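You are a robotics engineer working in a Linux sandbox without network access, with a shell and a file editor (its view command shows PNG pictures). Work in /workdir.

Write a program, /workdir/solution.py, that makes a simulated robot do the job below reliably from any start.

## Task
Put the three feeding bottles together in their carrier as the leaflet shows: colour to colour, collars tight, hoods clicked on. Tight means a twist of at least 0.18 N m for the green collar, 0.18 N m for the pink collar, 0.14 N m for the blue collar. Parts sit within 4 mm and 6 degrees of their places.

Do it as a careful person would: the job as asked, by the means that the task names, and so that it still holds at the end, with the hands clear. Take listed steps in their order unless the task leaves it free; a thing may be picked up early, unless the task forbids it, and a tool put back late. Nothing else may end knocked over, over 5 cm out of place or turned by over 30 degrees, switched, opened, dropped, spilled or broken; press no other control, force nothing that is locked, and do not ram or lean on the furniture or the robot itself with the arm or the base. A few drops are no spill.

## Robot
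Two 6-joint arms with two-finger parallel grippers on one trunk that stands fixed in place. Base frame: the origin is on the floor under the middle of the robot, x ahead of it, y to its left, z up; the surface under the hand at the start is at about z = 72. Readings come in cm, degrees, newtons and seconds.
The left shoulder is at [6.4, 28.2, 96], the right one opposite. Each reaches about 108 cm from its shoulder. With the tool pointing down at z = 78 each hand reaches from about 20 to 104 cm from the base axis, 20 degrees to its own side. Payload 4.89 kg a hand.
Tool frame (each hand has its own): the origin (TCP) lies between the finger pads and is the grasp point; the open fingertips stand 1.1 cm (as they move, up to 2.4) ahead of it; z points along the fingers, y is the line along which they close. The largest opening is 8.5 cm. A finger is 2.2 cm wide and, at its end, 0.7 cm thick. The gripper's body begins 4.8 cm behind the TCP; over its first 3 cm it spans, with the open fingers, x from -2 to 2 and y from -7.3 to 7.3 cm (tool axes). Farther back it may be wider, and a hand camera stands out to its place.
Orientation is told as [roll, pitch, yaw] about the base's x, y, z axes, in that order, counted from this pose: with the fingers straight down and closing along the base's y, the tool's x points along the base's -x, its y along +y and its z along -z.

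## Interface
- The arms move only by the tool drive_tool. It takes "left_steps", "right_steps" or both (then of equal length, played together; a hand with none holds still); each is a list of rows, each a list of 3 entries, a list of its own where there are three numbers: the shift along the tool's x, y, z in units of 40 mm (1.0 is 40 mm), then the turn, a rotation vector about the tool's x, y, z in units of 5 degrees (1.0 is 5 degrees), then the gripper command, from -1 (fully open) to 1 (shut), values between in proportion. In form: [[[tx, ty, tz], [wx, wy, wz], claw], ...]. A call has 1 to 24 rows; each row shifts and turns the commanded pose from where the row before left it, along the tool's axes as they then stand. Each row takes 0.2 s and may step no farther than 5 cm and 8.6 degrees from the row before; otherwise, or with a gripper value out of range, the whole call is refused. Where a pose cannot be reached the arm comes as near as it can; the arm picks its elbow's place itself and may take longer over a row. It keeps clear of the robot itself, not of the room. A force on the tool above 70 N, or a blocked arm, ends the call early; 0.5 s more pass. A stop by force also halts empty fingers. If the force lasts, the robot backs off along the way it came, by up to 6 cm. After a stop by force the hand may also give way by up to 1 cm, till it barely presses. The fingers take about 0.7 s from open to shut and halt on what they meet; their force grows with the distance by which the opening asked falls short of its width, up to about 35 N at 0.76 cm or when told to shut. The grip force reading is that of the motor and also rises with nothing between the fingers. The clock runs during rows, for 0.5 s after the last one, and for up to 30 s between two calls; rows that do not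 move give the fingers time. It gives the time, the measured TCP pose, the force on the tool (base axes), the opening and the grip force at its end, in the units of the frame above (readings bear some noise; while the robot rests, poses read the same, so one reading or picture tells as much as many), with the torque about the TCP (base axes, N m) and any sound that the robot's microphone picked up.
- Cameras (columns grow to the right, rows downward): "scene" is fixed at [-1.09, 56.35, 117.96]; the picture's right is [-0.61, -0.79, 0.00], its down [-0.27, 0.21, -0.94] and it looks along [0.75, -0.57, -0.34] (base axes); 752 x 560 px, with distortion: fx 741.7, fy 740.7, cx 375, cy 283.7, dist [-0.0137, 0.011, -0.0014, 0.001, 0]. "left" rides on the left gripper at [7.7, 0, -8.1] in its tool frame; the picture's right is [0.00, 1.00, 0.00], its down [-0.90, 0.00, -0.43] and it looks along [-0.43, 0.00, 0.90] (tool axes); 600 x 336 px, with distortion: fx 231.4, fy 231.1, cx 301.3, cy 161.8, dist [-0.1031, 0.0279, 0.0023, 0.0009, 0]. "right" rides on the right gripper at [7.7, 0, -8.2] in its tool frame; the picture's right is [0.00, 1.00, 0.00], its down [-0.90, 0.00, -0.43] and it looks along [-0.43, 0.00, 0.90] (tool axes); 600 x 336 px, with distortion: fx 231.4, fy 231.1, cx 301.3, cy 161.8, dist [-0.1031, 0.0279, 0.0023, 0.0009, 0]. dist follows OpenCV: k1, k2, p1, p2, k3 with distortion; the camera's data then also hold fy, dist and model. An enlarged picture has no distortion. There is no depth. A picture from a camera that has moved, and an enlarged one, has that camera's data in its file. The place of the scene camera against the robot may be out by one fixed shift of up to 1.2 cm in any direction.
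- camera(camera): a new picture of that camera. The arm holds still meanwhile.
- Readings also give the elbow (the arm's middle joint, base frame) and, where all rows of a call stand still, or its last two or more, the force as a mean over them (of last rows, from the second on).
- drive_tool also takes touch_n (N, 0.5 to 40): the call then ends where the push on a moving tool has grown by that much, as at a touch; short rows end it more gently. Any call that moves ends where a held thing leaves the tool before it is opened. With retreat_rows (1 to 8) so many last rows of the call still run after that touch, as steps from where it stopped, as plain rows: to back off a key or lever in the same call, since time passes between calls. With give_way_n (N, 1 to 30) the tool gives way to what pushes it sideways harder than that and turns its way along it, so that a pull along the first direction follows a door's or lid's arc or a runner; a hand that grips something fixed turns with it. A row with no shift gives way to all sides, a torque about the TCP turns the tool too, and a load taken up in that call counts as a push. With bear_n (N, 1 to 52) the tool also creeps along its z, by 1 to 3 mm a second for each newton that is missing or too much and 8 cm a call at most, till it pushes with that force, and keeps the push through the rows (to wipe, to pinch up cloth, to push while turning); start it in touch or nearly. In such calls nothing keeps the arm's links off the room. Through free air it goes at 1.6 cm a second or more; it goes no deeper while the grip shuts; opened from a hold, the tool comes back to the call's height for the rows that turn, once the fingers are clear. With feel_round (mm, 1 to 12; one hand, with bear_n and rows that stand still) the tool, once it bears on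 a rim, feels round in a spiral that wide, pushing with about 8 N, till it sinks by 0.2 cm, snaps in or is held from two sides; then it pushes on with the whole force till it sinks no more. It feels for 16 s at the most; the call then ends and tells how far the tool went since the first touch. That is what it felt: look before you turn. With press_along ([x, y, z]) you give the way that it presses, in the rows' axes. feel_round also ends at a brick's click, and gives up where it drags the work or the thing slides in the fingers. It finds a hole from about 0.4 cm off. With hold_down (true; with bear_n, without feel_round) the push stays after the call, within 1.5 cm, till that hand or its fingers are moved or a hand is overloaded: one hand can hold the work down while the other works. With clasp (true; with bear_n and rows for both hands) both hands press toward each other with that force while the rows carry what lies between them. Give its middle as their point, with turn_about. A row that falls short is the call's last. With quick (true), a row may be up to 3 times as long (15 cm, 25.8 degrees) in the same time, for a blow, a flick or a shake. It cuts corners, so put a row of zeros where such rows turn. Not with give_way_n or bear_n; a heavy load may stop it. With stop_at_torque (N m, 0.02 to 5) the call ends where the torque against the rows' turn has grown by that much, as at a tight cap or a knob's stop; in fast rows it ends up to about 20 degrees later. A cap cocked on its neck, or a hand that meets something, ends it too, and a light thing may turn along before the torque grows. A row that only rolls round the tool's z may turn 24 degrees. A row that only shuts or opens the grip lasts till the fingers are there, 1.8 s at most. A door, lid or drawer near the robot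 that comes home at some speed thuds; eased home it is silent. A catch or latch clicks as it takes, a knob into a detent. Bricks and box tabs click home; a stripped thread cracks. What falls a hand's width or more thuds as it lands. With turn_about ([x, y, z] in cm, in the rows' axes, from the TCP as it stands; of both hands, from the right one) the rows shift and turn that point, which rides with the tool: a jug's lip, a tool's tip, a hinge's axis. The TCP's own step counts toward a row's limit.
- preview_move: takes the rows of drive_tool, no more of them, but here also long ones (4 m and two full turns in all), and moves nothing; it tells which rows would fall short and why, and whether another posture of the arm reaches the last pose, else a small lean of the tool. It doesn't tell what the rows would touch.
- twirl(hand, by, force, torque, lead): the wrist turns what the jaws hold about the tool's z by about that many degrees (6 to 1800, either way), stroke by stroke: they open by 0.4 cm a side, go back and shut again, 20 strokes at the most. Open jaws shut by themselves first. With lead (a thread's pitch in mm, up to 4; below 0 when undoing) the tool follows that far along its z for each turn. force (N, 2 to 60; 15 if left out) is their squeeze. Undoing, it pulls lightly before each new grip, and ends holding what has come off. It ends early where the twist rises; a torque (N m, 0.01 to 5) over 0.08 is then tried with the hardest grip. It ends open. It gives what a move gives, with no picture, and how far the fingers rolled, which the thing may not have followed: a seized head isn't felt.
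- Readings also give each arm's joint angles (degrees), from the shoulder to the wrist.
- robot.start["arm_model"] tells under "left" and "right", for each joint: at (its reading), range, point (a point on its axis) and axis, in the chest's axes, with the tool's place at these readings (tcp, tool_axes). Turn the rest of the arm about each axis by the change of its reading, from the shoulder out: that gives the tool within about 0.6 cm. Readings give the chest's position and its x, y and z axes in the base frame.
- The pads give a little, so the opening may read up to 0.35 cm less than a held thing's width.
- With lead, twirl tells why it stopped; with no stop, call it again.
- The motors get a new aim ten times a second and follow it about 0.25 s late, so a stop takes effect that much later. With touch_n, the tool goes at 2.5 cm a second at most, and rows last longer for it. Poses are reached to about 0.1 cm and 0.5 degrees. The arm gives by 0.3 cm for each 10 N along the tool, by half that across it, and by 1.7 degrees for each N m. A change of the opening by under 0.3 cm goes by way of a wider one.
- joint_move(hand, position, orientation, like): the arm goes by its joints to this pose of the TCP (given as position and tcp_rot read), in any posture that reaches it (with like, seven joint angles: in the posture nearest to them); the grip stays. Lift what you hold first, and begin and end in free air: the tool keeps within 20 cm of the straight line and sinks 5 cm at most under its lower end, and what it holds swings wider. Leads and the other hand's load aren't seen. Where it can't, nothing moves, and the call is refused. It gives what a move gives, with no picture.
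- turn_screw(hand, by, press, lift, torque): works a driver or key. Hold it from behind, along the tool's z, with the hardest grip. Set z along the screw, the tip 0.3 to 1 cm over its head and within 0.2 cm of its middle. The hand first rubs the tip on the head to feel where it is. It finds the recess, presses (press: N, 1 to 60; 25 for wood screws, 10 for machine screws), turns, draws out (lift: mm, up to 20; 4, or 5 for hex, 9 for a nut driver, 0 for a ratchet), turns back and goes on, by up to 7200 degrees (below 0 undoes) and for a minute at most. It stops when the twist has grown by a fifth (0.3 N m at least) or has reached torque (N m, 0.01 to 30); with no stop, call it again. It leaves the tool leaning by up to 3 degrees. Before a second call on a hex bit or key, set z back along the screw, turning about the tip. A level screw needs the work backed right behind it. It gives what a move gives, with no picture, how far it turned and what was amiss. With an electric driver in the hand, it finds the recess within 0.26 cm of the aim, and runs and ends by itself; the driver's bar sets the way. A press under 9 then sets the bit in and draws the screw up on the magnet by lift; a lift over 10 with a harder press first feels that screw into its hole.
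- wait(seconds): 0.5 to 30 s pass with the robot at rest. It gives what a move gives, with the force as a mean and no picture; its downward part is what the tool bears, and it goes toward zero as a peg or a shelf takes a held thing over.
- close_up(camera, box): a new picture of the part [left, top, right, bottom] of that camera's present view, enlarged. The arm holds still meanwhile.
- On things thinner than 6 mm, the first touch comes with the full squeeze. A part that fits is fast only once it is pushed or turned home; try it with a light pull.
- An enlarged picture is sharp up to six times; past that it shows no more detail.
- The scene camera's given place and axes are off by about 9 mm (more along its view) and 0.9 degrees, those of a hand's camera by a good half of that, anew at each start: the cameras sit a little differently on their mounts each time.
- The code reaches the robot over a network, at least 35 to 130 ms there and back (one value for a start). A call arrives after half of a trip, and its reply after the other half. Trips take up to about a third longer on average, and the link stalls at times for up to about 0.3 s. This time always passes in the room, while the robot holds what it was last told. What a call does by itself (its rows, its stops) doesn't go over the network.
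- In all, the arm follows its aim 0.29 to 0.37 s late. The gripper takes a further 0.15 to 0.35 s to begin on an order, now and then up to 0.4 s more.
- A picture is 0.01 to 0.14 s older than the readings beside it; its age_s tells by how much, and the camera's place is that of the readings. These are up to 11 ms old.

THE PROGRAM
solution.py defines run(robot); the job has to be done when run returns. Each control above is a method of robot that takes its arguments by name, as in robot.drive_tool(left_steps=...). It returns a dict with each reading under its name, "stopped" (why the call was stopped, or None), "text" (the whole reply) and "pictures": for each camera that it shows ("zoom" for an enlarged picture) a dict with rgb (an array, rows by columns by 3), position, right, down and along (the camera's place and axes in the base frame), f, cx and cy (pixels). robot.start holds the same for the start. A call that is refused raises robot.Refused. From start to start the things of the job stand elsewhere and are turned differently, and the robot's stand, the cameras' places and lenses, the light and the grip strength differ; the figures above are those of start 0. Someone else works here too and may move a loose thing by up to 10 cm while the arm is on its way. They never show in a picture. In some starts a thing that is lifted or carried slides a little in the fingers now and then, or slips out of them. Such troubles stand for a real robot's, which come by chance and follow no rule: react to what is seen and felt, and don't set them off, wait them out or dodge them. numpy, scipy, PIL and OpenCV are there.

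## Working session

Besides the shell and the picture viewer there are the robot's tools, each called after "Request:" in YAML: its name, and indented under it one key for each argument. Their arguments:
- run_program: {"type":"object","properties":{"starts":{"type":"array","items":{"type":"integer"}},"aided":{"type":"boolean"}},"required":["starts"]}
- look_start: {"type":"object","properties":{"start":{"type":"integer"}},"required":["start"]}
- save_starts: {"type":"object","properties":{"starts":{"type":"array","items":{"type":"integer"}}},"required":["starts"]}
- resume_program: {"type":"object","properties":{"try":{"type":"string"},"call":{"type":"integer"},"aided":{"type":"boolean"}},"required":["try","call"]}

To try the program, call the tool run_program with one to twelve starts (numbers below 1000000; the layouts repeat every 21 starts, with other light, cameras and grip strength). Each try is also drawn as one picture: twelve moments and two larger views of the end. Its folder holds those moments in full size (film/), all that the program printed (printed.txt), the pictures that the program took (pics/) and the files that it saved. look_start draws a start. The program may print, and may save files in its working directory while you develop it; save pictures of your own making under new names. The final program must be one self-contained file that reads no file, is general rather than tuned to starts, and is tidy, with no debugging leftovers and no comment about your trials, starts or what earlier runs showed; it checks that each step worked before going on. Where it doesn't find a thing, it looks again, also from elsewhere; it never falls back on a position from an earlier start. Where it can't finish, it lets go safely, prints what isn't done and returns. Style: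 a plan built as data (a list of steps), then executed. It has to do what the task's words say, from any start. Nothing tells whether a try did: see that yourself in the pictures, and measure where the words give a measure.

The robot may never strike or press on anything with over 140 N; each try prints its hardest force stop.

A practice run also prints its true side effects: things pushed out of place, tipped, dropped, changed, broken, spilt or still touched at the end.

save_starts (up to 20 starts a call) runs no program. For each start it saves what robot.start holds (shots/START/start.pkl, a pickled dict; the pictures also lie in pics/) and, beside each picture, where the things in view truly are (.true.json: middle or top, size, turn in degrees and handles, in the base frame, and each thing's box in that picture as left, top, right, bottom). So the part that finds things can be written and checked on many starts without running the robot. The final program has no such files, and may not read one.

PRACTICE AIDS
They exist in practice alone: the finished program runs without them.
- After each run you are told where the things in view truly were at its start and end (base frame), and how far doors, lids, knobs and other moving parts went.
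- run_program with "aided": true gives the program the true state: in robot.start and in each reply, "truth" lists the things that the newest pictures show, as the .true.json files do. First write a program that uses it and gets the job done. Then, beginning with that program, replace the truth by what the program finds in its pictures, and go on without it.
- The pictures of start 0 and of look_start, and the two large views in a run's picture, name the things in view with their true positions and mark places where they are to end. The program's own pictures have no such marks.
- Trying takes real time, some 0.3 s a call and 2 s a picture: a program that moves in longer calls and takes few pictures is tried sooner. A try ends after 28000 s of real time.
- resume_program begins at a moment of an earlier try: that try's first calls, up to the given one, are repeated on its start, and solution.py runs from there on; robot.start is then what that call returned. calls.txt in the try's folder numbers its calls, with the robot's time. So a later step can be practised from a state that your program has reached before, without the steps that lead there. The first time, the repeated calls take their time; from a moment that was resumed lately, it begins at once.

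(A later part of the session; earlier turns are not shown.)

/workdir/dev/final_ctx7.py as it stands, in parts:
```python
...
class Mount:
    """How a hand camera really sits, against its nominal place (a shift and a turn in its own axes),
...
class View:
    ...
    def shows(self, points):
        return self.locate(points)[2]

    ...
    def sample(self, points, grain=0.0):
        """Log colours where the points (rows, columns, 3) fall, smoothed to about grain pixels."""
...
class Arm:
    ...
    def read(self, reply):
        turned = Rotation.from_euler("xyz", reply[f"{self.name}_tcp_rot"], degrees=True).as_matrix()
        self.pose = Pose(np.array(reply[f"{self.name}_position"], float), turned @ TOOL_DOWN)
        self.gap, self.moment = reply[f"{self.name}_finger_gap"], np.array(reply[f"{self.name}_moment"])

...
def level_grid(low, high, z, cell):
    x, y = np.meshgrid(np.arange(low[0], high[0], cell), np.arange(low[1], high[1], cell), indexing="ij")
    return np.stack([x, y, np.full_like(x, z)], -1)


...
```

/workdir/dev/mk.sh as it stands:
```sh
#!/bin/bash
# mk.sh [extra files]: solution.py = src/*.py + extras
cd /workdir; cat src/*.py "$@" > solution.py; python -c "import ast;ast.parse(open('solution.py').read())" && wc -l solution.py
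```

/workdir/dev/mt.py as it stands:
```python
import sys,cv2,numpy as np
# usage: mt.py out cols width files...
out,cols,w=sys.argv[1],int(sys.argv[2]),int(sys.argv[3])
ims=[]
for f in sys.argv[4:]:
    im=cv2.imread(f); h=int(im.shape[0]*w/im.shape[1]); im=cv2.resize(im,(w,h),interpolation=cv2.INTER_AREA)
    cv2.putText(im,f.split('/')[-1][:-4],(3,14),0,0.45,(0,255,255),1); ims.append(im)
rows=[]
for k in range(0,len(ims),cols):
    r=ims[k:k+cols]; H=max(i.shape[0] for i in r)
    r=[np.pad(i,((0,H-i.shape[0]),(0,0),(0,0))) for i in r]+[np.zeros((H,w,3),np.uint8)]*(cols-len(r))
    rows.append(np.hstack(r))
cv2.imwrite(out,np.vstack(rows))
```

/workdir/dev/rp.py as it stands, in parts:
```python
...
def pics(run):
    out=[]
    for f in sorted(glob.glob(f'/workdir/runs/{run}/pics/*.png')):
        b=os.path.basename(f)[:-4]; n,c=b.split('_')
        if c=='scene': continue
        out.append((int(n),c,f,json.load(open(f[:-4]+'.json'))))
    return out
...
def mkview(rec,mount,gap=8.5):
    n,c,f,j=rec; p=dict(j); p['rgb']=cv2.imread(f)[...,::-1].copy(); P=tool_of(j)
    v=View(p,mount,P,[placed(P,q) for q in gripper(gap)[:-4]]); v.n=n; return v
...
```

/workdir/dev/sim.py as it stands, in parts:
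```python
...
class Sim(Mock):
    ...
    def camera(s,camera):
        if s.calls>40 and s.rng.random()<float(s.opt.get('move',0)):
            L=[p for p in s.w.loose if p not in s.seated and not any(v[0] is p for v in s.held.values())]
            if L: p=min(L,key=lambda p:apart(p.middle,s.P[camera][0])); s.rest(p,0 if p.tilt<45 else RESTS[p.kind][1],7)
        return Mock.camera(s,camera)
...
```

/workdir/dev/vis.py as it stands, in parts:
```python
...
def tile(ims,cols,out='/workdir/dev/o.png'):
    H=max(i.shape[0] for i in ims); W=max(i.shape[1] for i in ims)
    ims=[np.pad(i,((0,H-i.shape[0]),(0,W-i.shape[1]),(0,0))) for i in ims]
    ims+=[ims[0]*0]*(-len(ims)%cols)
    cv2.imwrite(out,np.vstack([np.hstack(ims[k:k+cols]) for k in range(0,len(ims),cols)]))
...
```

```bash
cd /workdir; P=runs/027_start1014/pics; python3 dev/mt.py /tmp/m1.png 3 520 $P/144_left.png $P/145_zoom.png $P/147_zoom.png $P/159_left.png $P/162_left.png $P/165_left.png; for n in 144_left 145_zoom 147_zoom 159_left; do cat $P/$n.json; echo; done; cat src/h_plan.py
```

```text
{"position": [78.98, 27.54, 96.2], "right": [-0.0922, 0.9873, -0.1293], "down": [0.991, 0.1037, 0.0847], "along": [0.097, -0.1203, -0.9879], "f": 231.4, "cx": 301.3, "cy": 161.8, "fy": 231.1, "dist": [-0.1031, 0.0279, 0.0023, 0.0009, 0], "model": "radial", "age_s": 0.033}
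{"position": [78.98, 27.54, 96.2], "right": [-0.0922, 0.9873, -0.1292], "down": [0.991, 0.1037, 0.0848], "along": [0.0971, -0.1203, -0.9879], "f": 493.9, "cx": 314.4, "cy": 245.2, "age_s": 0.025}
{"position": [76.83, 26.2, 90.69], "right": [-0.0908, 0.9872, -0.131], "down": [0.9901, 0.1037, 0.0951], "along": [0.1074, -0.1211, -0.9868], "f": 369.5, "cx": 303.2, "cy": 185.2, "age_s": 0.037}
{"position": [37.55, 31.89, 111.66], "right": [0.0394, 0.9946, -0.0953], "down": [0.938, -0.004, 0.3464], "along": [0.3442, -0.1031, -0.9333], "f": 231.4, "cx": 301.3, "cy": 161.8, "fy": 231.1, "dist": [-0.1031, 0.0279, 0.0023, 0.0009, 0], "model": "radial", "age_s": 0.046}
# ---------------------------------------------------------------- planning how to hold things

AMPLE, HOVER, LIFT = 1.5, 6.0, 4.0


@dataclass(frozen=True)
class Grip:
    """A way to hold a part: its width there, the band of its height that the pads take, and how much
    narrower an opening is asked. The part's axis lies no farther than bite within the pads' edges.
    Held so, it may have to be let go as much as drop over its seat."""
    width: float
    low: float
    high: float
    squeeze: float = 1.3
    bite: float = 1.1
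    cost: float = 0.0
    drop: float = 0.0

    @property
    def wide(self):
        return self.width + 1.4

    @property
    def tight(self):
        return max(self.width - self.squeeze, 0.0)

    def pose(self, part, side, lean):
        """The tool pose that closes along side and leans by that many degrees from the part's axis."""
        side = unit(side - part.axis * (part.axis @ side))
        pointing = turn(side, lean) @ -part.axis
        axes = np.array([np.cross(side, pointing), side, pointing]).T
        far_edge, sign = (self.low, 1) if abs(lean) <= 90 else (self.high, -1)
        back = sign * part.axis @ axes
        inward = np.array([np.copysign(1, back[0]), 0, -1])
        inset = inward * np.minimum(self.bite, (self.high - self.low) / 4 / (np.abs(back) + 1e-6))
        far_corner = np.array([-1.1 * inward[0], 0, fingertip(self.width)])
        return Pose(part.at(far_edge + sign * inset @ back) - axes @ (far_corner + inset), axes)

    def shallower(self):
        return replace(self, bite=self.bite / 2, cost=self.cost + 2)

    def agrees(self, gap):
        return -min(0.55, self.squeeze - 0.17) < gap - self.width < 0.3


# The vent tubes are brittle, so they are squeezed gently. The grips near a foot serve only to move a part elsewhere.
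GRIPS = {"bottle": [Grip(5.2, 5.5, 8.5), Grip(5.2, 4.0, 8.5, cost=0.1),
                    Grip(5.2, 2.2, 5.2, cost=0.4), Grip(5.2, 0.5, 3.5, cost=0.8)],
         "tube": [Grip(1.7, 7.95, 8.7, squeeze=0.42), Grip(3.6, 6.9, 8.4, squeeze=0.55, cost=0.3, drop=0.8),
                  Grip(0.68, 4.2, 6.4, squeeze=0.42, bite=0.6, cost=0.6),
                  Grip(0.68, 2.8, 5.0, squeeze=0.42, bite=0.6, cost=0.9)],
         "teat": [Grip(2.5, 0.45, 1.3), Grip(1.15, 2.6, 4.0, cost=0.6)],
         "collar": [Grip(5.04, 0.25, 1.2)],
         "hood": [Grip(5.06, 0.5, 2.4)]}
GRIPS = {kind: grips + [grip.shallower() for grip in grips] for kind, grips in GRIPS.items()}


@dataclass
class Grasp:
    """A grip on a part where it is now."""
    arm: Arm
    part: Part
    grip: Grip
    side: np.ndarray
    lean: float

    @property
    def pose(self):
        return self.grip.pose(self.part, self.side, self.lean)

    @property
    def depth(self):
        """How far the tool has to back for the fingertips to clear the part."""
        return depth(self.pose.relative(self.part))

    def cost(self, world):
        pose, lifted = self.pose, self.pose.shifted(LIFT * UP)
        return crowding(world, self.arm, [(pose, self.grip.width), (lifted, self.grip.width, pose.relative(self.part))] + [
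            (pose.backed(back), self.grip.wide) for back in np.linspace(0, self.depth + HOVER, 5)], self.part)

    def likeness(self, other):
        """From 0, for another arm or grip, up to 2, for the same pose as well."""
        same = self.arm is other.arm and self.grip is other.grip
        return same * (1 + max(np.sum(self.pose.axes * other.pose.axes) - 2, 0) * (apart(self.pose.at, other.pose.at) < 3))


def depth(load):
    return fingertip(2 * load.solid.radius) - load.surface()[:, 2].min() + 1.0


@cache
def parked_beside(hand):
    """The other arm where it is parked, as balls."""
    other = HANDS[1 - HANDS.index(hand)]
    return body(other, PARKED[other], OPEN)


def crowding(world, arm, stands, work):
    """A cost for how near the arm comes to things and to its joints' ends in these (pose, gap[, load])
    stands; infinite where it would touch. It may touch the part that it works on, and come close to
    what is above or below that."""
    spare = min(posture(arm.name, stand[0]).spare for stand in stands)
    if spare < 4:
        return np.inf
    spheres = np.concatenate([hull(arm.name, *stand) for stand in stands])
    across_middle = spheres[spheres[:, 1] * SIDE[arm.name] < 0]
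    if len(across_middle) and distance_between(across_middle, parked_beside(arm.name)) < ROOMY:
        return np.inf
    cost = max(1 - spare / 25, 0) ** 2
    for thing, distance in world.distances(spheres).items():
        if thing is not work:
            margin = 0.35 if thing.kind in GROUND or apart(thing.middle[:2], work.middle[:2]) < 1 else AMPLE
            cost += 2 * max(1 - distance / margin, 0) ** 3 if distance > 0.08 else np.inf
    return cost


def cheapest(options, further_cost):
    """The least total cost among the (cost, option) pairs, and its option or None."""
    least, best = np.inf, None
    for cost, option in sorted(options, key=lambda each: each[0]):
        if cost >= least:
            break
        cost += further_cost(option)
        if cost < least:
            least, best = cost, option
    return least, best


@cache
def nominal_load(kind, grip, lean):
    """The part in the tool frame, or None if the gripper would press on it with more than the pads."""
    part = Part(kind, "grey", np.zeros(3))
    load = grip.pose(part, heading(0), lean).relative(part)
    pieces = gripper(round(grip.width, 1))
    pads, rest = ((load.distance(spheres[:, :3]) - spheres[:, 3]).min()
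                  for spheres in map(np.concatenate, (pieces[:4], pieces[4:])))
    return load if pads > -0.15 and rest > 0.15 else None


def seating(tool, load, seat):
    """The pose next to tool that puts the load on the seat."""
    axes = turn_onto(tool.axes @ load.axis, seat.axis) @ tool.axes
    return Pose(seat.foot - axes @ load.foot, axes)


def plan_seating(world, arm, grip, load, seat):
    """The cost and the tool pose of the best way to put the load on the seat."""
    def cost(pose):
        pose = pose.shifted(grip.drop * UP)
        return crowding(world, arm, [(pose.shifted(rise * UP), grip.width) for rise in (0, 4, 9, 14)]
                        + [(pose.backed(back), grip.wide) for back in (0, 3, 6, 10)], seat)

    first = seating(Pose(seat.foot, TOOL_DOWN), load, seat)
    poses = [first.turned(turn(UP, degrees), seat.middle) for degrees in range(0, 360, 15) if first.axes[2, 2] < 0.02]
    return cheapest([(abs(posture(arm.name, pose).roll) / 900, pose) for pose in poses], cost)


def plan_grasp(world, arms, parts, seats, failed=()):
    """The best grasp on one of the parts with which it can be put on one of the seats, or None. It
    prefers the first seats, and keeps away from the grasps that have failed."""
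    kind = seats[0].kind

    @cache
    def seating_cost(arm, grip, lean):
        load = nominal_load(kind, grip, lean)
        return cheapest(list(enumerate(seats)), lambda seat: plan_seating(world, arm, grip, load, seat)[0])[0]

    def cost(grasp):
        taking = grasp.cost(world) + 0.2 * sum(map(grasp.likeness, failed))
        return taking + seating_cost(grasp.arm, grasp.grip, grasp.lean) if taking < np.inf else taking

    options = []
    for part in parts:
        level = unit(np.cross(part.axis, UP) if part.tilt > 5 else heading(90))
        sides = [turn(part.axis, spin) @ level for spin in np.arange(0, 360, 15 if part.tilt < 45 else 7.5)]
        for side, lean in product(sides, range(-150, 151, 10)):
            steepness = angle_between(turn(side, lean) @ part.axis, UP)
            for grip, arm in product(GRIPS[kind], arms):
                if steepness < 65 and nominal_load(kind, grip, lean):
                    awkward = abs(lean) / 40 + (steepness / 45) ** 2 + apart(part.middle, PARKED[arm.name].at) / 100
                    options.append((grip.cost + awkward, Grasp(arm, part, grip, side, lean)))
    return cheapest(options, cost)[1]


def free_spots(world, part):
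    """Poses in which to put the part down at the roomiest places on the board, the steadiest first.
    A collar does not lie, but is stood on its edge so that it tips upright."""
    places = world.board.pose.place(level_grid((-9, -30), (10, 31), 0, 2).reshape(-1, 3))
    room = np.min([thing.distance(places + 2 * UP) for thing in world.things() if thing.kind not in GROUND], axis=0)
    best = places[np.argmax(room)]
    second = places[np.argmax(room * (np.linalg.norm(places - best, axis=1) > 12))]
    lying = 55 if part.kind == "collar" else RESTS[part.kind][1]
    for tilt, place in product((lying, -lying, 0) if part.kind == "tube" else (0, lying, -lying), (best, second)):
        spot = Part(part.kind, part.colour, np.zeros(3), turn(heading(90), tilt) @ UP)
        yield spot.moved(shift=place - [*spot.middle[:2], spot.surface(0.2)[:, 2].min()])


def plan_lookout(rig, arm, above, base):
    """A pose beside above from which the arm's camera sees base past the load."""
    def hidden(pose):
        pieces = [placed(pose, piece) for piece in gripper(round(arm.gap, 1))[:4] + skin(arm.load)]
        view = View(arm.lens, arm.mount, pose, pieces)
        free = rig.room(arm, [pose, pose.shifted(10 * UP)]) > 1.0
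        return 1 - view.shows(base.outline(view.eye)[0]).mean() if free else np.inf

    shifts = [distance * heading(degrees) + rise * UP
              for distance, degrees, rise in product((3, 6, 9), range(0, 360, 45), (0, 4))]
    return cheapest([(np.linalg.norm(shift) / 40, above.shifted(shift)) for shift in shifts], hidden)[1] or above


def plan_watch(rig, arm, poses, target):
    """A pose from which the other arm's camera sees the target from the side, along the line on which
    this arm's fingers close, while this arm goes through the poses."""
    watcher, side = rig.other(arm), poses[0].axes[:, 1]
    worker = np.concatenate([body(arm.name, pose, arm.grip.wide) for pose in poses])
    points = target + np.arange(-3, 4)[:, None] * UP
    beside = [part for part in rig.world.things() if isinstance(part, Part) and apart(part.middle[:2], target[:2]) > 3]

    def cost(pose):
        if (posture(watcher.name, pose).spare < 8 or rig.world.room(watcher.hull(pose)) < ROOMY
                or distance_between(body(watcher.name, pose, OPEN), worker) < ROOMY or not rig.route(watcher, pose)):
            return np.inf
        return np.any([part.hides(points, pose.place(CAMERA.at)) for part in beside], axis=0).mean()

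    options = []
    for yaw, rise, distance in product(range(0, 360, 15), (15, 25, 40), (26, 33)):
        eye = target + distance * (np.sin(np.radians(rise)) * UP - np.cos(np.radians(rise)) * heading(yaw))
        askew = 1 - abs(heading(yaw) @ side)
        far = distance / 60 + apart(eye, watcher.aim.at) / 150
        options.append((2 * askew + rise / 100 + far, camera_pose(eye, target, yaw)))
    return cheapest(options, cost)[1]


HOLD, TWIST = Grip(5.2, 4.6, 8.5), Grip(5.04, 0.0, 1.2)


def plan_tightening(rig, bottle, collar, failed=()):
    """A grasp that holds the bottle from the side, the grasp on the collar that begins the longest
    stroke beside it, and that stroke's angle; or None."""
    world, yaws = rig.world, np.arange(0, 360, 10)

    @cache
    def twisting(arm):
        """The arm's hull at each yaw at which it is free of the things."""
        poses = [TWIST.pose(collar, heading(yaw), 0) for yaw in yaws]
        stands = [[(pose, TWIST.width), (pose, TWIST.wide), (pose.backed(4), TWIST.wide)] for pose in poses]
        return [hull(arm.name, *stand[1]) if crowding(world, arm, stand, collar) < 2 else None for stand in stands]

    def stroke(hold):
        """The first yaw, and the angle, of the longest clockwise stroke."""
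        holder = body(hold.arm.name, hold.pose, HOLD.width)
        free = [each is not None and distance_between(each, holder) > 0.5 for each in twisting(rig.other(hold.arm))]
        lengths = [np.argmin([free[i - k] for k in range(8)] + [False]) - 1 for i in range(len(yaws))]
        rolls = [abs(posture(rig.other(hold.arm).name, TWIST.pose(collar, heading(yaw), 0)).roll) for yaw in yaws]
        first = np.argmax(np.array(lengths) - np.array(rolls) / 400)
        return yaws[first], 10 * lengths[first]

    def cost(hold):
        stands = [(hold.pose.backed(back), HOLD.wide - 0.3) for back in np.linspace(0, hold.depth + 2, 4)]
        crowded = crowding(world, hold.arm, stands, bottle)
        angle = stroke(hold)[1] if crowded < np.inf else 0
        return crowded + (70 - angle) / 20 + 0.2 * sum(map(hold.likeness, failed)) if angle >= 20 else np.inf

    options = [(abs(abs(lean) - 65) / 50, Grasp(arm, bottle, HOLD, heading(yaw), lean))
               for arm, yaw, lean in product(rig.arms, range(0, 360, 15), (-50, -58, -66, -74, -82, 66, 74, 82, 90))]
    hold = cheapest(options, cost)[1]
    if hold is None:
        return None
    yaw, angle = stroke(hold)
    return hold, Grasp(rig.other(hold.arm), collar, TWIST, heading(yaw), 0), angle
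```

View /tmp/m1.png

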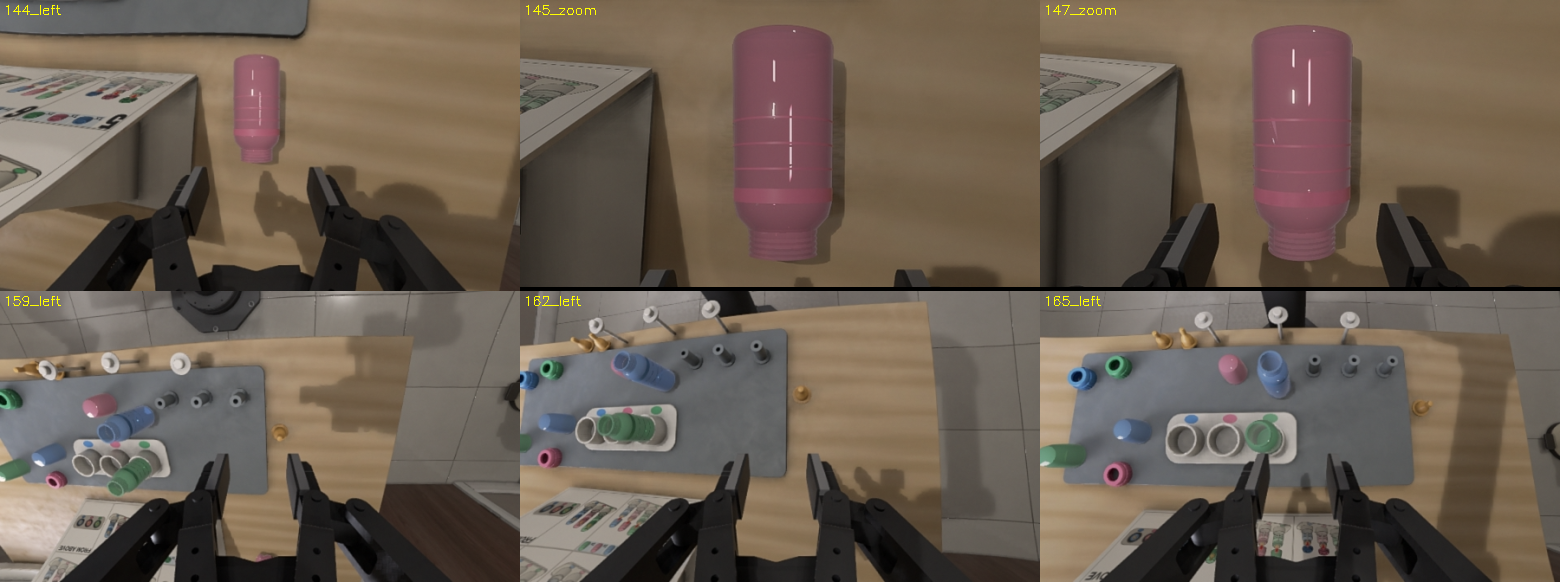

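```bash
cd /workdir; cat > solution.py <<'EOF'
def run(robot):
    print(robot.start["text"])
    r = robot.camera(camera="left"); robot.camera(camera="scene")
    print([t for t in r.get("truth", []) if "pink feeding" in t["name"]])
EOF
```

```text
(no output)
```

Request:
resume_program:
  try: "027_start1014"
  call: 134
  aided: true

```text
start 1014: the program ran to its end; ended at 181 s after 2 calls; force stops 0; side effects: bottles pink is still touched; picture: runs/028_start1014/film.png
truly, at the start (base frame, cm): green feeding bottle middle [51.3, 22.0, 78.6], turned -173.0 degrees; vent tube middle [37.4, 15.6, 76.3], turned 2.0 degrees; teat middle [52.5, 31.9, 74.0], turned 81.0 degrees; pink feeding bottle middle [77.9, 24.4, 74.6], turned -85.0 degrees; vent tube middle [36.7, -12.2, 76.3], turned 14.0 degrees; teat middle [36.5, -18.9, 74.5], turned 164.0 degrees; blue feeding bottle middle [48.2, 1.6, 78.6], turned -100.0 degrees; vent tube middle [36.3, 2.1, 76.3], turned 83.0 degrees; teat middle [36.2, -25.3, 74.0], turned 103.0 degrees; green collar middle [42.8, -34.5, 74.0], turned -4.0 degrees; green hood middle [62.5, -42.9, 75.5], turned -135.0 degrees; pink collar middle [66.3, -31.5, 74.0], turned 115.0 degrees; pink hood middle [45.0, -7.5, 75.5], turned -177.0 degrees; blue collar middle [45.2, -43.0, 74.0], turned 91.0 degrees; blue hood middle [57.5, -27.9, 75.5], turned 54.0 degrees; bottle leaflet middle [83.3, -5.2, 85.3], turned -90.0 degrees
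truly, at the end (base frame, cm): green feeding bottle middle [59.4, 0.2, 79.2], turned 157.0 degrees; vent tube middle [37.4, 15.6, 76.3], turned 2.0 degrees; teat middle [52.5, 31.9, 74.0], turned 81.0 degrees; pink feeding bottle middle [77.8, 24.4, 78.4], turned -85.0 degrees; vent tube middle [36.7, -12.2, 76.3], turned 14.0 degrees; teat middle [36.5, -18.9, 74.5], turned 164.0 degrees; blue feeding bottle middle [48.2, 1.6, 78.6], turned -100.0 degrees; vent tube middle [36.3, 2.1, 76.3], turned 83.0 degrees; teat middle [36.2, -25.3, 74.0], turned 103.0 degrees; green collar middle [42.8, -34.5, 74.0], turned -4.0 degrees; green hood middle [62.5, -42.9, 75.5], turned -135.0 degrees; pink collar middle [66.3, -31.5, 74.0], turned 115.0 degrees; pink hood middle [45.0, -7.5, 75.5], turned -177.0 degrees; blue collar middle [45.2, -43.0, 74.0], turned 91.0 degrees; blue hood middle [57.5, -27.9, 75.5], turned 54.0 degrees; bottle leaflet middle [83.3, -5.2, 85.3], turned -90.0 degrees
time: 180.1
left_position: [79.6, 24.65, 79.22]
left_tcp_rot: [-8.3, 19.3, 2.7]
left_ft_force: [-0.2, -0.8, -0.8]
left_moment: [-0.04, -0.02, 0.0]
left_finger_gap: 5.15
left_grasp_force: 37.4
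left_joint angles: [0.1, 56.5, 0.0, 55.0, 92.6, 80.8, 2.6]
left_elbow: [41.35, 41.18, 119.62]
right_position: [41.65, -55.19, 105.93]
right_tcp_rot: [-0.3, -0.2, -0.2]
right_ft_force: [0.0, 0.3, -0.2]
right_moment: [0.0, 0.04, 0.0]
right_finger_gap: 8.52
right_grasp_force: 0.0
right_joint angles: [-40.9, -18.1, 0.0, 117.4, 99.5, 90.1, -40.7]
right_elbow: [-3.45, -32.8, 136.5]
left joints allow a turn about the tool's z of: [170.0, -170.0]
chest position: [0.01, 0.0, 96.0]
chest axes: [[1.0, 0.0, 0.0], [0.0, 1.0, 0.0], [0.0, 0.0, 1.0]]
[{'name': 'pink feeding bottle', 'centre': [77.8, 24.4, 78.4], 'size': [5.2, 5.2, 11.2], 'yaw': -85.0, 'tilt': 90, 'foot_top_z': [74.9, 81.9]}]
```

Request:
resume_program:
  try: "027_start1014"
  call: 136
  aided: true

```text
start 1014: the program ran to its end; ended at 187 s after 2 calls; force stops 0; side effects: bottles pink is still touched; picture: runs/029_start1014/film.png
truly, at the start (base frame, cm): green feeding bottle middle [51.3, 22.0, 78.6], turned -173.0 degrees; vent tube middle [37.4, 15.6, 76.3], turned 2.0 degrees; teat middle [52.5, 31.9, 74.0], turned 81.0 degrees; pink feeding bottle middle [77.9, 24.4, 74.6], turned -85.0 degrees; vent tube middle [36.7, -12.2, 76.3], turned 14.0 degrees; teat middle [36.5, -18.9, 74.5], turned 164.0 degrees; blue feeding bottle middle [48.2, 1.6, 78.6], turned -100.0 degrees; vent tube middle [36.3, 2.1, 76.3], turned 83.0 degrees; teat middle [36.2, -25.3, 74.0], turned 103.0 degrees; green collar middle [42.8, -34.5, 74.0], turned -4.0 degrees; green hood middle [62.5, -42.9, 75.5], turned -135.0 degrees; pink collar middle [66.3, -31.5, 74.0], turned 115.0 degrees; pink hood middle [45.0, -7.5, 75.5], turned -177.0 degrees; blue collar middle [45.2, -43.0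, 74.0], turned 91.0 degrees; blue hood middle [57.5, -27.9, 75.5], turned 54.0 degrees; bottle leaflet middle [83.3, -5.2, 85.3], turned -90.0 degrees
truly, at the end (base frame, cm): green feeding bottle middle [59.4, 0.2, 79.2], turned 157.0 degrees; vent tube middle [37.4, 15.6, 76.3], turned 2.0 degrees; teat middle [52.5, 31.9, 74.0], turned 81.0 degrees; pink feeding bottle middle [61.3, 20.6, 92.5], turned 110.0 degrees; vent tube middle [36.7, -12.2, 76.3], turned 14.0 degrees; teat middle [36.5, -18.9, 74.5], turned 164.0 degrees; blue feeding bottle middle [48.2, 1.6, 78.6], turned -100.0 degrees; vent tube middle [36.3, 2.1, 76.3], turned 83.0 degrees; teat middle [36.2, -25.3, 74.0], turned 103.0 degrees; green collar middle [42.8, -34.5, 74.0], turned -4.0 degrees; green hood middle [62.5, -42.9, 75.5], turned -135.0 degrees; pink collar middle [66.3, -31.5, 74.0], turned 115.0 degrees; pink hood middle [45.0, -7.5, 75.5], turned -177.0 degrees; blue collar middle [45.2, -43.0, 74.0], turned 91.0 degrees; blue hood middle [57.5, -27.9, 75.5], turned 54.0 degrees; bottle carrier middle [58.9, -8.0, 74.9], turned -90.0 degrees
time: 186.3
left_position: [61.63, 21.26, 94.35]
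left_tcp_rot: [-12.5, -67.4, -92.2]
left_ft_force: [-0.2, -0.8, -0.8]
left_moment: [-0.04, -0.01, 0.0]
left_finger_gap: 5.15
left_grasp_force: 37.4
left_joint angles: [-13.3, 29.9, 0.0, 93.7, 73.5, 35.9, -140.8]
left_elbow: [26.75, 46.08, 132.92]
right_position: [41.64, -55.21, 105.93]
right_tcp_rot: [-0.3, -0.2, -0.2]
right_ft_force: [0.0, 0.3, -0.2]
right_moment: [0.0, 0.04, 0.0]
right_finger_gap: 8.52
right_grasp_force: 0.0
right_joint angles: [-40.9, -18.1, 0.0, 117.4, 99.5, 90.1, -40.7]
right_elbow: [-3.45, -32.8, 136.5]
left joints allow a turn about the tool's z of: [30.0, -310.0]
chest position: [0.01, -0.01, 96.0]
chest axes: [[1.0, 0.0, 0.0], [0.0, 1.0, 0.0001], [0.0, -0.0001, 1.0]]
[{'name': 'pink feeding bottle', 'centre': [61.3, 20.6, 92.5], 'size': [5.2, 5.2, 11.2], 'yaw': 110.0, 'tilt': 5, 'foot_top_z': [86.6, 98.4]}]
```

```bash
cd /workdir; dev/mk.sh; cat > /tmp/a.py <<'EOF'
exec(open('/workdir/dev/rp.py').read())
ims=[]
for run in('027_start1014','027_start1008','027_start1013','027_start1018','027_start1012','027_start1020'):
    R=pics(run); g=level_grid((15,-100),(150,110),72,0.5); acc=[]
    recs=[r for r in R if r[1]!='zoom' and r[3]['position'][2]>100][:(60 if '1014' in run else 14)]
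    for r in recs:
        v=mkview(r,Mount()); c=np.exp(v.sample(g))-12; c[~v.shows(g)]=np.nan; acc.append(c)
    import warnings; warnings.simplefilter('ignore')
    im=np.nan_to_num(np.nanmedian(acc,axis=0)).clip(0,255).astype(np.uint8)[::-1,::-1,::-1].copy()
    j=json.load(open(f'/workdir/runs/{run}/pics/000_scene.json')); rgb=cv2.imread(f'/workdir/runs/{run}/pics/000_scene.png')
    L=(g-j['position'])@np.array([j['right'],j['down'],j['along']]).T; px=(L[...,:2]/np.maximum(L[...,2:],1)*j['f']+[j['cx'],j['cy']]).astype(np.float32)
    sc=cv2.remap(rgb,px,None,1)[::-1,::-1]; m=im.sum(-1)==0; im[m]=sc[m]
    im=cv2.resize(im,None,fx=1.25,fy=1.25)
    for x in range(20,150,20): cv2.line(im,(0,int((150-x)*2.5)),(12,int((150-x)*2.5)),(0,255,255)); cv2.putText(im,str(x),(14,int((150-x)*2.5)+4),0,.35,(0,255,255))
    for y in range(-80,110,20): cv2.line(im,(int((110-y)*2.5),0),(int((110-y)*2.5),12),(0,255,255)); cv2.putText(im,str(y),(int((110-y)*2.5)-8,22),0,.35,(0,255,255))
    ims.append(im)
tile(ims,3)
EOF
python3 /tmp/a.py
```

```text
1930 solution.py
```

View /workdir/dev/o.png

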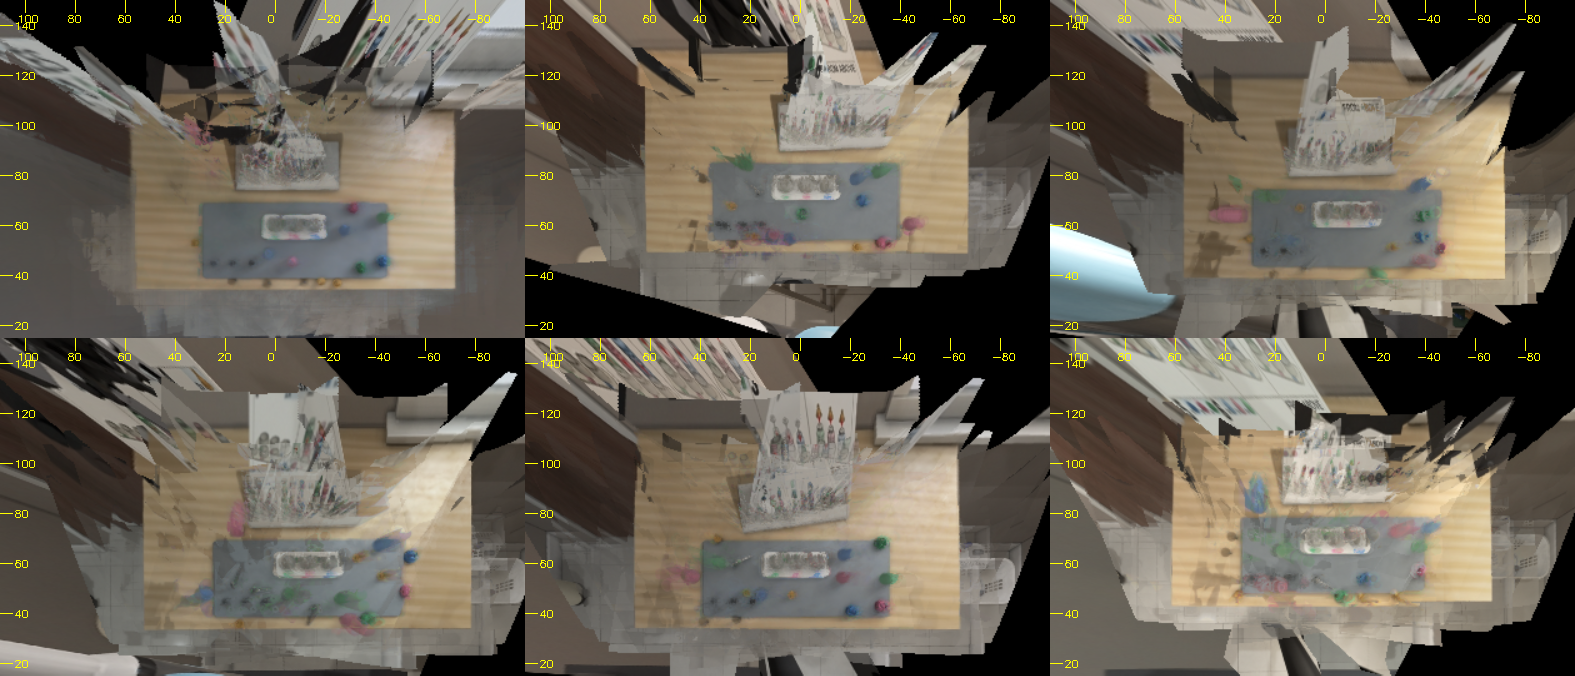

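```bash
cd /workdir; ls runs/027_start1014/pics | grep png | sort -n | awk -F_ '$1>150' | grep -B2 -A1 zoom | tr '\n' ' '; P=runs/027_start1014/pics; python3 dev/mt.py /tmp/m1.png 3 520 $(ls $P/*zoom.png | sort -t/ -k4 -n | tail -1) $P/$(ls $P | grep png | sort -n | awk -F_ '$1>150' | grep -B1 zoom | tail -2 | head -1)
```

```text
392_right.png 395_right.png 399_zoom.png 401_zoom.png 411_zoom.png 415_zoom.png 417_zoom.png 418_zoom.png 428_zoom.png 429_zoom.png 438_left.png -- 781_right.png 784_right.png 788_zoom.png 790_zoom.png 795_left.png 
```

View /tmp/m1.png

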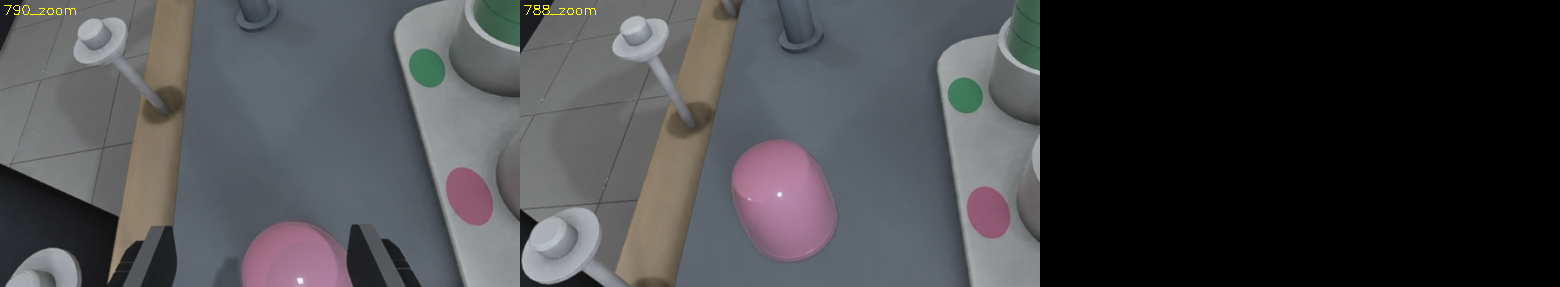

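```bash
cd /workdir; cp -r src dev/src_ctx7a; cat runs/02[3-5]_*/log.txt | grep find_parts | tr ' ' '\n' | grep -E '^(bo|ho|co|te|tu)[0-9]' | python3 -c "
import sys,numpy as np,collections
d=collections.defaultdict(list)
for l in sys.stdin: d[l[:2]].append(float(l[2:]))
for k,v in d.items(): print(k,len(v),np.percentile(v,[0,1,5,25,50,100]).round(2))"; cat dev/sim.py; cat dev/stress.sh; cat dev/lg.sh
```

```text
bo 91 [0.29 0.3  0.42 0.5  0.57 0.9 ]
ho 129 [0.41 0.42 0.58 0.67 0.7  0.88]
co 124 [0.55 0.56 0.67 0.72 0.73 0.77]
tu 105 [0.4  0.4  0.42 0.46 0.52 0.64]
te 117 [0.42 0.44 0.47 0.54 0.59 0.68]
# logic mock: sim.py [event=...] starts
import glob,pickle,sys,time,copy
for f in sorted(glob.glob('/workdir/src/*.py')): exec(compile(open(f).read(),f,'exec'))
sys.path.insert(0,'/workdir/dev'); from mock import Mock
class Sim(Mock):
    Refused=KeyboardInterrupt
    def __init__(s,n,opt):
        Mock.__init__(s,n%20); D=pickle.load(open(f'/workdir/dev/worlds/{n}.pkl','rb')); s.opt=opt; s.rng=np.random.default_rng(int(opt.get('seed',0))+n)
        w=s.w=World(); w.carrier=Carrier(Pose(D['c'],np.eye(3)),COLOURS); w.board=Slab('board','slate',Pose(D['c']+[-6,0,-.6],np.eye(3)),np.array([30,74,1.]))
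        s.pegs=[Part('peg','grey',w.board.pose.place([-9,y,0])) for y in(17,24.5,32)]; s.leaf=Slab('leaflet','paper',Pose(*D['leaf']),np.array([29.7,42,17.]))
        w.fixed=[w.board,s.leaf]+s.pegs; w.loose=[Part(*a) for a in D['parts']]; s.held={}; s.twist=Counter(); s.gap={h:8.5 for h in HANDS}; s.hits=Counter(); s.r.update(stopped=None,text=''); s.picks=0; s.seated=set()
    def rest(s,p,tilt=None,radius=8):
        for k in range(200):
            t=s.rng.choice(RESTS[p.kind] if s.opt.get('any') or p.kind in('hood','collar') else RESTS[p.kind][p.kind=='tube':2]) if tilt is None else tilt; ax=turn(heading(s.rng.uniform(0,360)),t)@UP
            q=Part(p.kind,p.colour,np.r_[p.middle[:2]+s.rng.uniform(-1,1,2)*radius*(1+k/50),0]-ax*p.solid.height/2,ax); X=q.surface(); q.foot=q.foot+UP*((s.w.ground(X)-X[:,2]).max()); X=q.surface()
            if X[:,0].min()>s.w.board.pose.at[0]-19 and all(o is p or o.kind in GROUND or o.distance(X).min()>.5 for o in s.w.things()): break
        p.foot,p.axis=q.foot,q.axis; print('   sim: put',p.name,'at',p.middle.round(1),'tilt',round(p.tilt))
    def drive_tool(s,**k):
        h='left' if 'left_steps' in k else 'right'; stop=None; text=''; s.calls+=1; assert 0<len(k[h+'_steps'])<=24
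        for row in k[h+'_steps']:
            old=Pose(*s.P[h]); t=s.t; Mock.drive_tool(s,**{h+'_steps':[row]}); s.t=t+.2; s.calls-=1; P=Pose(*s.P[h]); ask=(1-row[2])*4.25
            if posture(h,P).spare<0: s.hits['joint']+=1
            if h in s.held:
                p,rel,wd=s.held[h]
                if ask>wd: del s.held[h]; s.drop(p)
                elif p in s.seated and ('stop_at_torque' in k or len(s.held)==2 and p.kind in('collar','bottle')):
                    if p.kind=='collar': s.twist[p]+=bearing(old.axes[:,0]@turn(UP,bearing(P.axes[:,0]))); s.r[h+'_moment']=[0,0,max(0,s.twist[p]-700)*.03]; stop=stop or('stop_at_torque' in k and s.twist[p]>704)
                else:
                    q=P.carried(rel); p.foot,p.axis=q.foot,q.axis; s.seated.discard(p)
                    floor=min([c.foot[2]+SEATS[p.kind].height for c in s.w.carrier.cups.values() if apart(c.foot[:2],p.foot[:2])<1] or [p.foot[2]+(s.w.ground(p.surface())-p.surface()[:,2]).max()])
                    if 'touch_n' in k and p.foot[2]<floor:
                        d=UP*(floor-p.foot[2]); p.foot=p.foot+d; s.P[h]=(P.at+d,P.axes); s.r[h+'_position']=(P.at+d).tolist(); stop='touch'; text='heard: snap'*(p.kind=='hood')
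                    elif P.at[2]>88 and s.rng.random()<float(s.opt.get('drop',0)) and p.kind in s.opt.get('kind',p.kind):
                        del s.held[h]; s.rest(p,int(s.opt['tilt']) if 'tilt' in s.opt else None); stop='left'
            elif ask<s.gap[h]-.2:
                for p in s.w.loose:
                    rel=P.relative(p); X=rel.surface(.15); X=X[(abs(X[:,0])<1.1)&(X[:,2]<fingertip(ask+(.45 if p.kind=='tube' else 1.3))-.03)&(X[:,2]>-1.6)&(abs(X[:,1])<s.gap[h]/2+.1)]
                    if len(X) and np.ptp(X[:,1])>ask+.25: s.held[h]=(p,rel,np.ptp(X[:,1])-.05); break
            s.gap[h]=s.r[h+'_finger_gap']=max(ask,s.held[h][2]) if h in s.held else ask
            if h not in s.held: s.r[h+'_moment']=[0,0,0]
            H=hull(h,Pose(*s.P[h]),s.gap[h])
            for o,d in s.w.distances(H).items():
                if d<-.1 and not any(o is v[0] for v in s.held.values()): s.hits[o.kind]+=1
            o=HANDS[h=='left']
            if distance_between(H,hull(o,Pose(*s.P[o]),s.gap[o]))<0: s.hits['arms']+=1
            if stop: break
        s.t+=.6; return dict(s.r,stopped=stop or None,text=text,time=s.t)
    def drop(s,p):
        if any(v[0] is p for v in s.held.values()): return
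        for c in s.w.carrier.cups.values():
            if apart(c.foot[:2],p.foot[:2])<1: p.foot=c.foot+UP*(SEATS[p.kind].height-.6*(s.twist[p]>700)); p.axis=UP; s.seated.add(p); return
        if min(abs(p.tilt-t) for t in RESTS[p.kind])>5: s.rest(p,0 if p.tilt<{'hood':44,'teat':56,'collar':68}.get(p.kind,20) else RESTS[p.kind][1],.5)
        else: print('   sim: set down',p.name,p.middle.round(1),round(p.tilt))
    def camera(s,camera):
        if s.calls>40 and s.rng.random()<float(s.opt.get('move',0)):
            L=[p for p in s.w.loose if p not in s.seated and not any(v[0] is p for v in s.held.values())]
            if L: p=min(L,key=lambda p:apart(p.middle,s.P[camera][0])); s.rest(p,0 if p.tilt<45 else RESTS[p.kind][1],7)
        return Mock.camera(s,camera)
def fit(part,views,reaches,*a,**k):
    if part.kind in('cup','peg'): return replace(part,score=.5)
    t=min((p for p in S.w.loose if p.name==part.name),key=lambda p:apart(p.middle,part.middle))
    return replace(t,foot=t.foot.copy(),score=.5) if apart(t.middle,part.middle)<reaches[0]+.3 else replace(part,score=0.05)
def filled(part,views,others=()): return .8*(fit(part,views,[1.5]).score>.3)
def detect(wanted,views,world,*a):
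    free=[p for p in S.w.loose if p not in S.seated and not any(v[0] is p for v in S.held.values())]; n=Counter(wanted); out=[]
    for p in free:
        if n[p.kind,p.colour]: n[p.kind,p.colour]-=1; out.append(replace(p,foot=p.foot.copy(),score=.5))
    return out
find_carrier=lambda *a:S.w.carrier; fit_carrier=lambda *a,**k:(S.w.carrier,.5); find_board=lambda *a:S.w.board; find_pegs=lambda *a:S.pegs; find_leaflet=lambda *a:S.leaf
_J=Job.__init__
def init(s,r):
    global J; J=s; _J(s,r)
Job.__init__=init
def why(w,arm,stands,work):
    sp=min(posture(arm.name,s[0]).spare for s in stands)
    if sp<4: return -9,f'joint{sp:.0f}'
    X=np.concatenate([hull(arm.name,*s) for s in stands]); a=X[X[:,1]*SIDE[arm.name]<0]
    if len(a) and distance_between(a,parked_beside(arm.name))<ROOMY: return -8,'parked'
    d={t:v for t,v in w.distances(X).items() if t is not work}
    return round(min(d.values()),2),' '.join(f'{t.kind}{v:.1f}' for t,v in d.items() if v<.1)
def explain():
    w=J.world; kind=next(s.part[0] for s in PLAN if not J.has(s))
    for part in [p for p in w.loose if p.kind==kind]:
        print('  why',part.name,(part.middle-w.carrier.pose.at).round(1),part.axis.round(2),'c',w.carrier.pose.at.round())
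        level=unit(np.cross(part.axis,UP) if part.tilt>5 else heading(90))
        for grip in GRIPS[kind]:
            R=[]
            for arm,lean,spin in product(J.rig.arms,range(-150,151,10),range(0,360,15)):
                side=turn(part.axis,spin)@level
                if nominal_load(kind,grip,lean) and angle_between(turn(side,lean)@part.axis,UP)<65:
                    g=Grasp(arm,part,grip,side,lean); P=g.pose
                    R.append((*why(w,arm,[(P,grip.width),(P.shifted(LIFT*UP),grip.width,P.relative(part))]+[(P.backed(b),grip.wide) for b in np.linspace(0,g.depth+HOVER,5)],part),arm.name[0],lean,spin))
            print('    ',grip.width,grip.low,sum(r[0]>.08 for r in R),[(float(r[0]),*r[1:]) for r in sorted(R,reverse=True)[:3]])
opt=dict(a.split('=') for a in sys.argv[1:] if '=' in a)
TRIES=int(opt.get('tries',TRIES))
for n in [int(a) for a in sys.argv[1:] if '=' not in a]:
    S=Sim(n,opt); t=time.time(); run(S); print('==',n,'seated',len(S.seated),'calls',S.calls,'t',round(S.t),'hits',dict(S.hits),'cpu',round(time.time()-t),flush=True)
    if not all(map(J.has,PLAN)): explain()
#!/bin/bash
# stress.sh tag from to [opts]
export OMP_NUM_THREADS=1; tag=$1; a=$2; b=$3; shift 3
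seq $a $b | xargs -P2 -I{} sh -c "timeout 1200 python /workdir/dev/sim.py $* {} > /tmp/st/${tag}_{}.txt 2>&1"
#!/bin/bash
# lg.sh run [from-call [to-call]] : compact log
f=$(ls /workdir/runs/$1*/log.txt | head -1)
sed -E "s/\['stopped in row ([0-9]+) \((left|right) hand\): the force on the tool changed.*/TOUCH/; s/sight_//; s/ t[0-9]+ / /; s/, / /g; s/^ +//" $f | awk -v a=${2:-0} -v b=${3:-99999} '{ if (match($0,/#[ ]?[0-9]+/)) n=substr($0,RSTART+1,RLENGTH-1)+0; if (n>=a && n<=b) print }' | cut -c1-200
```

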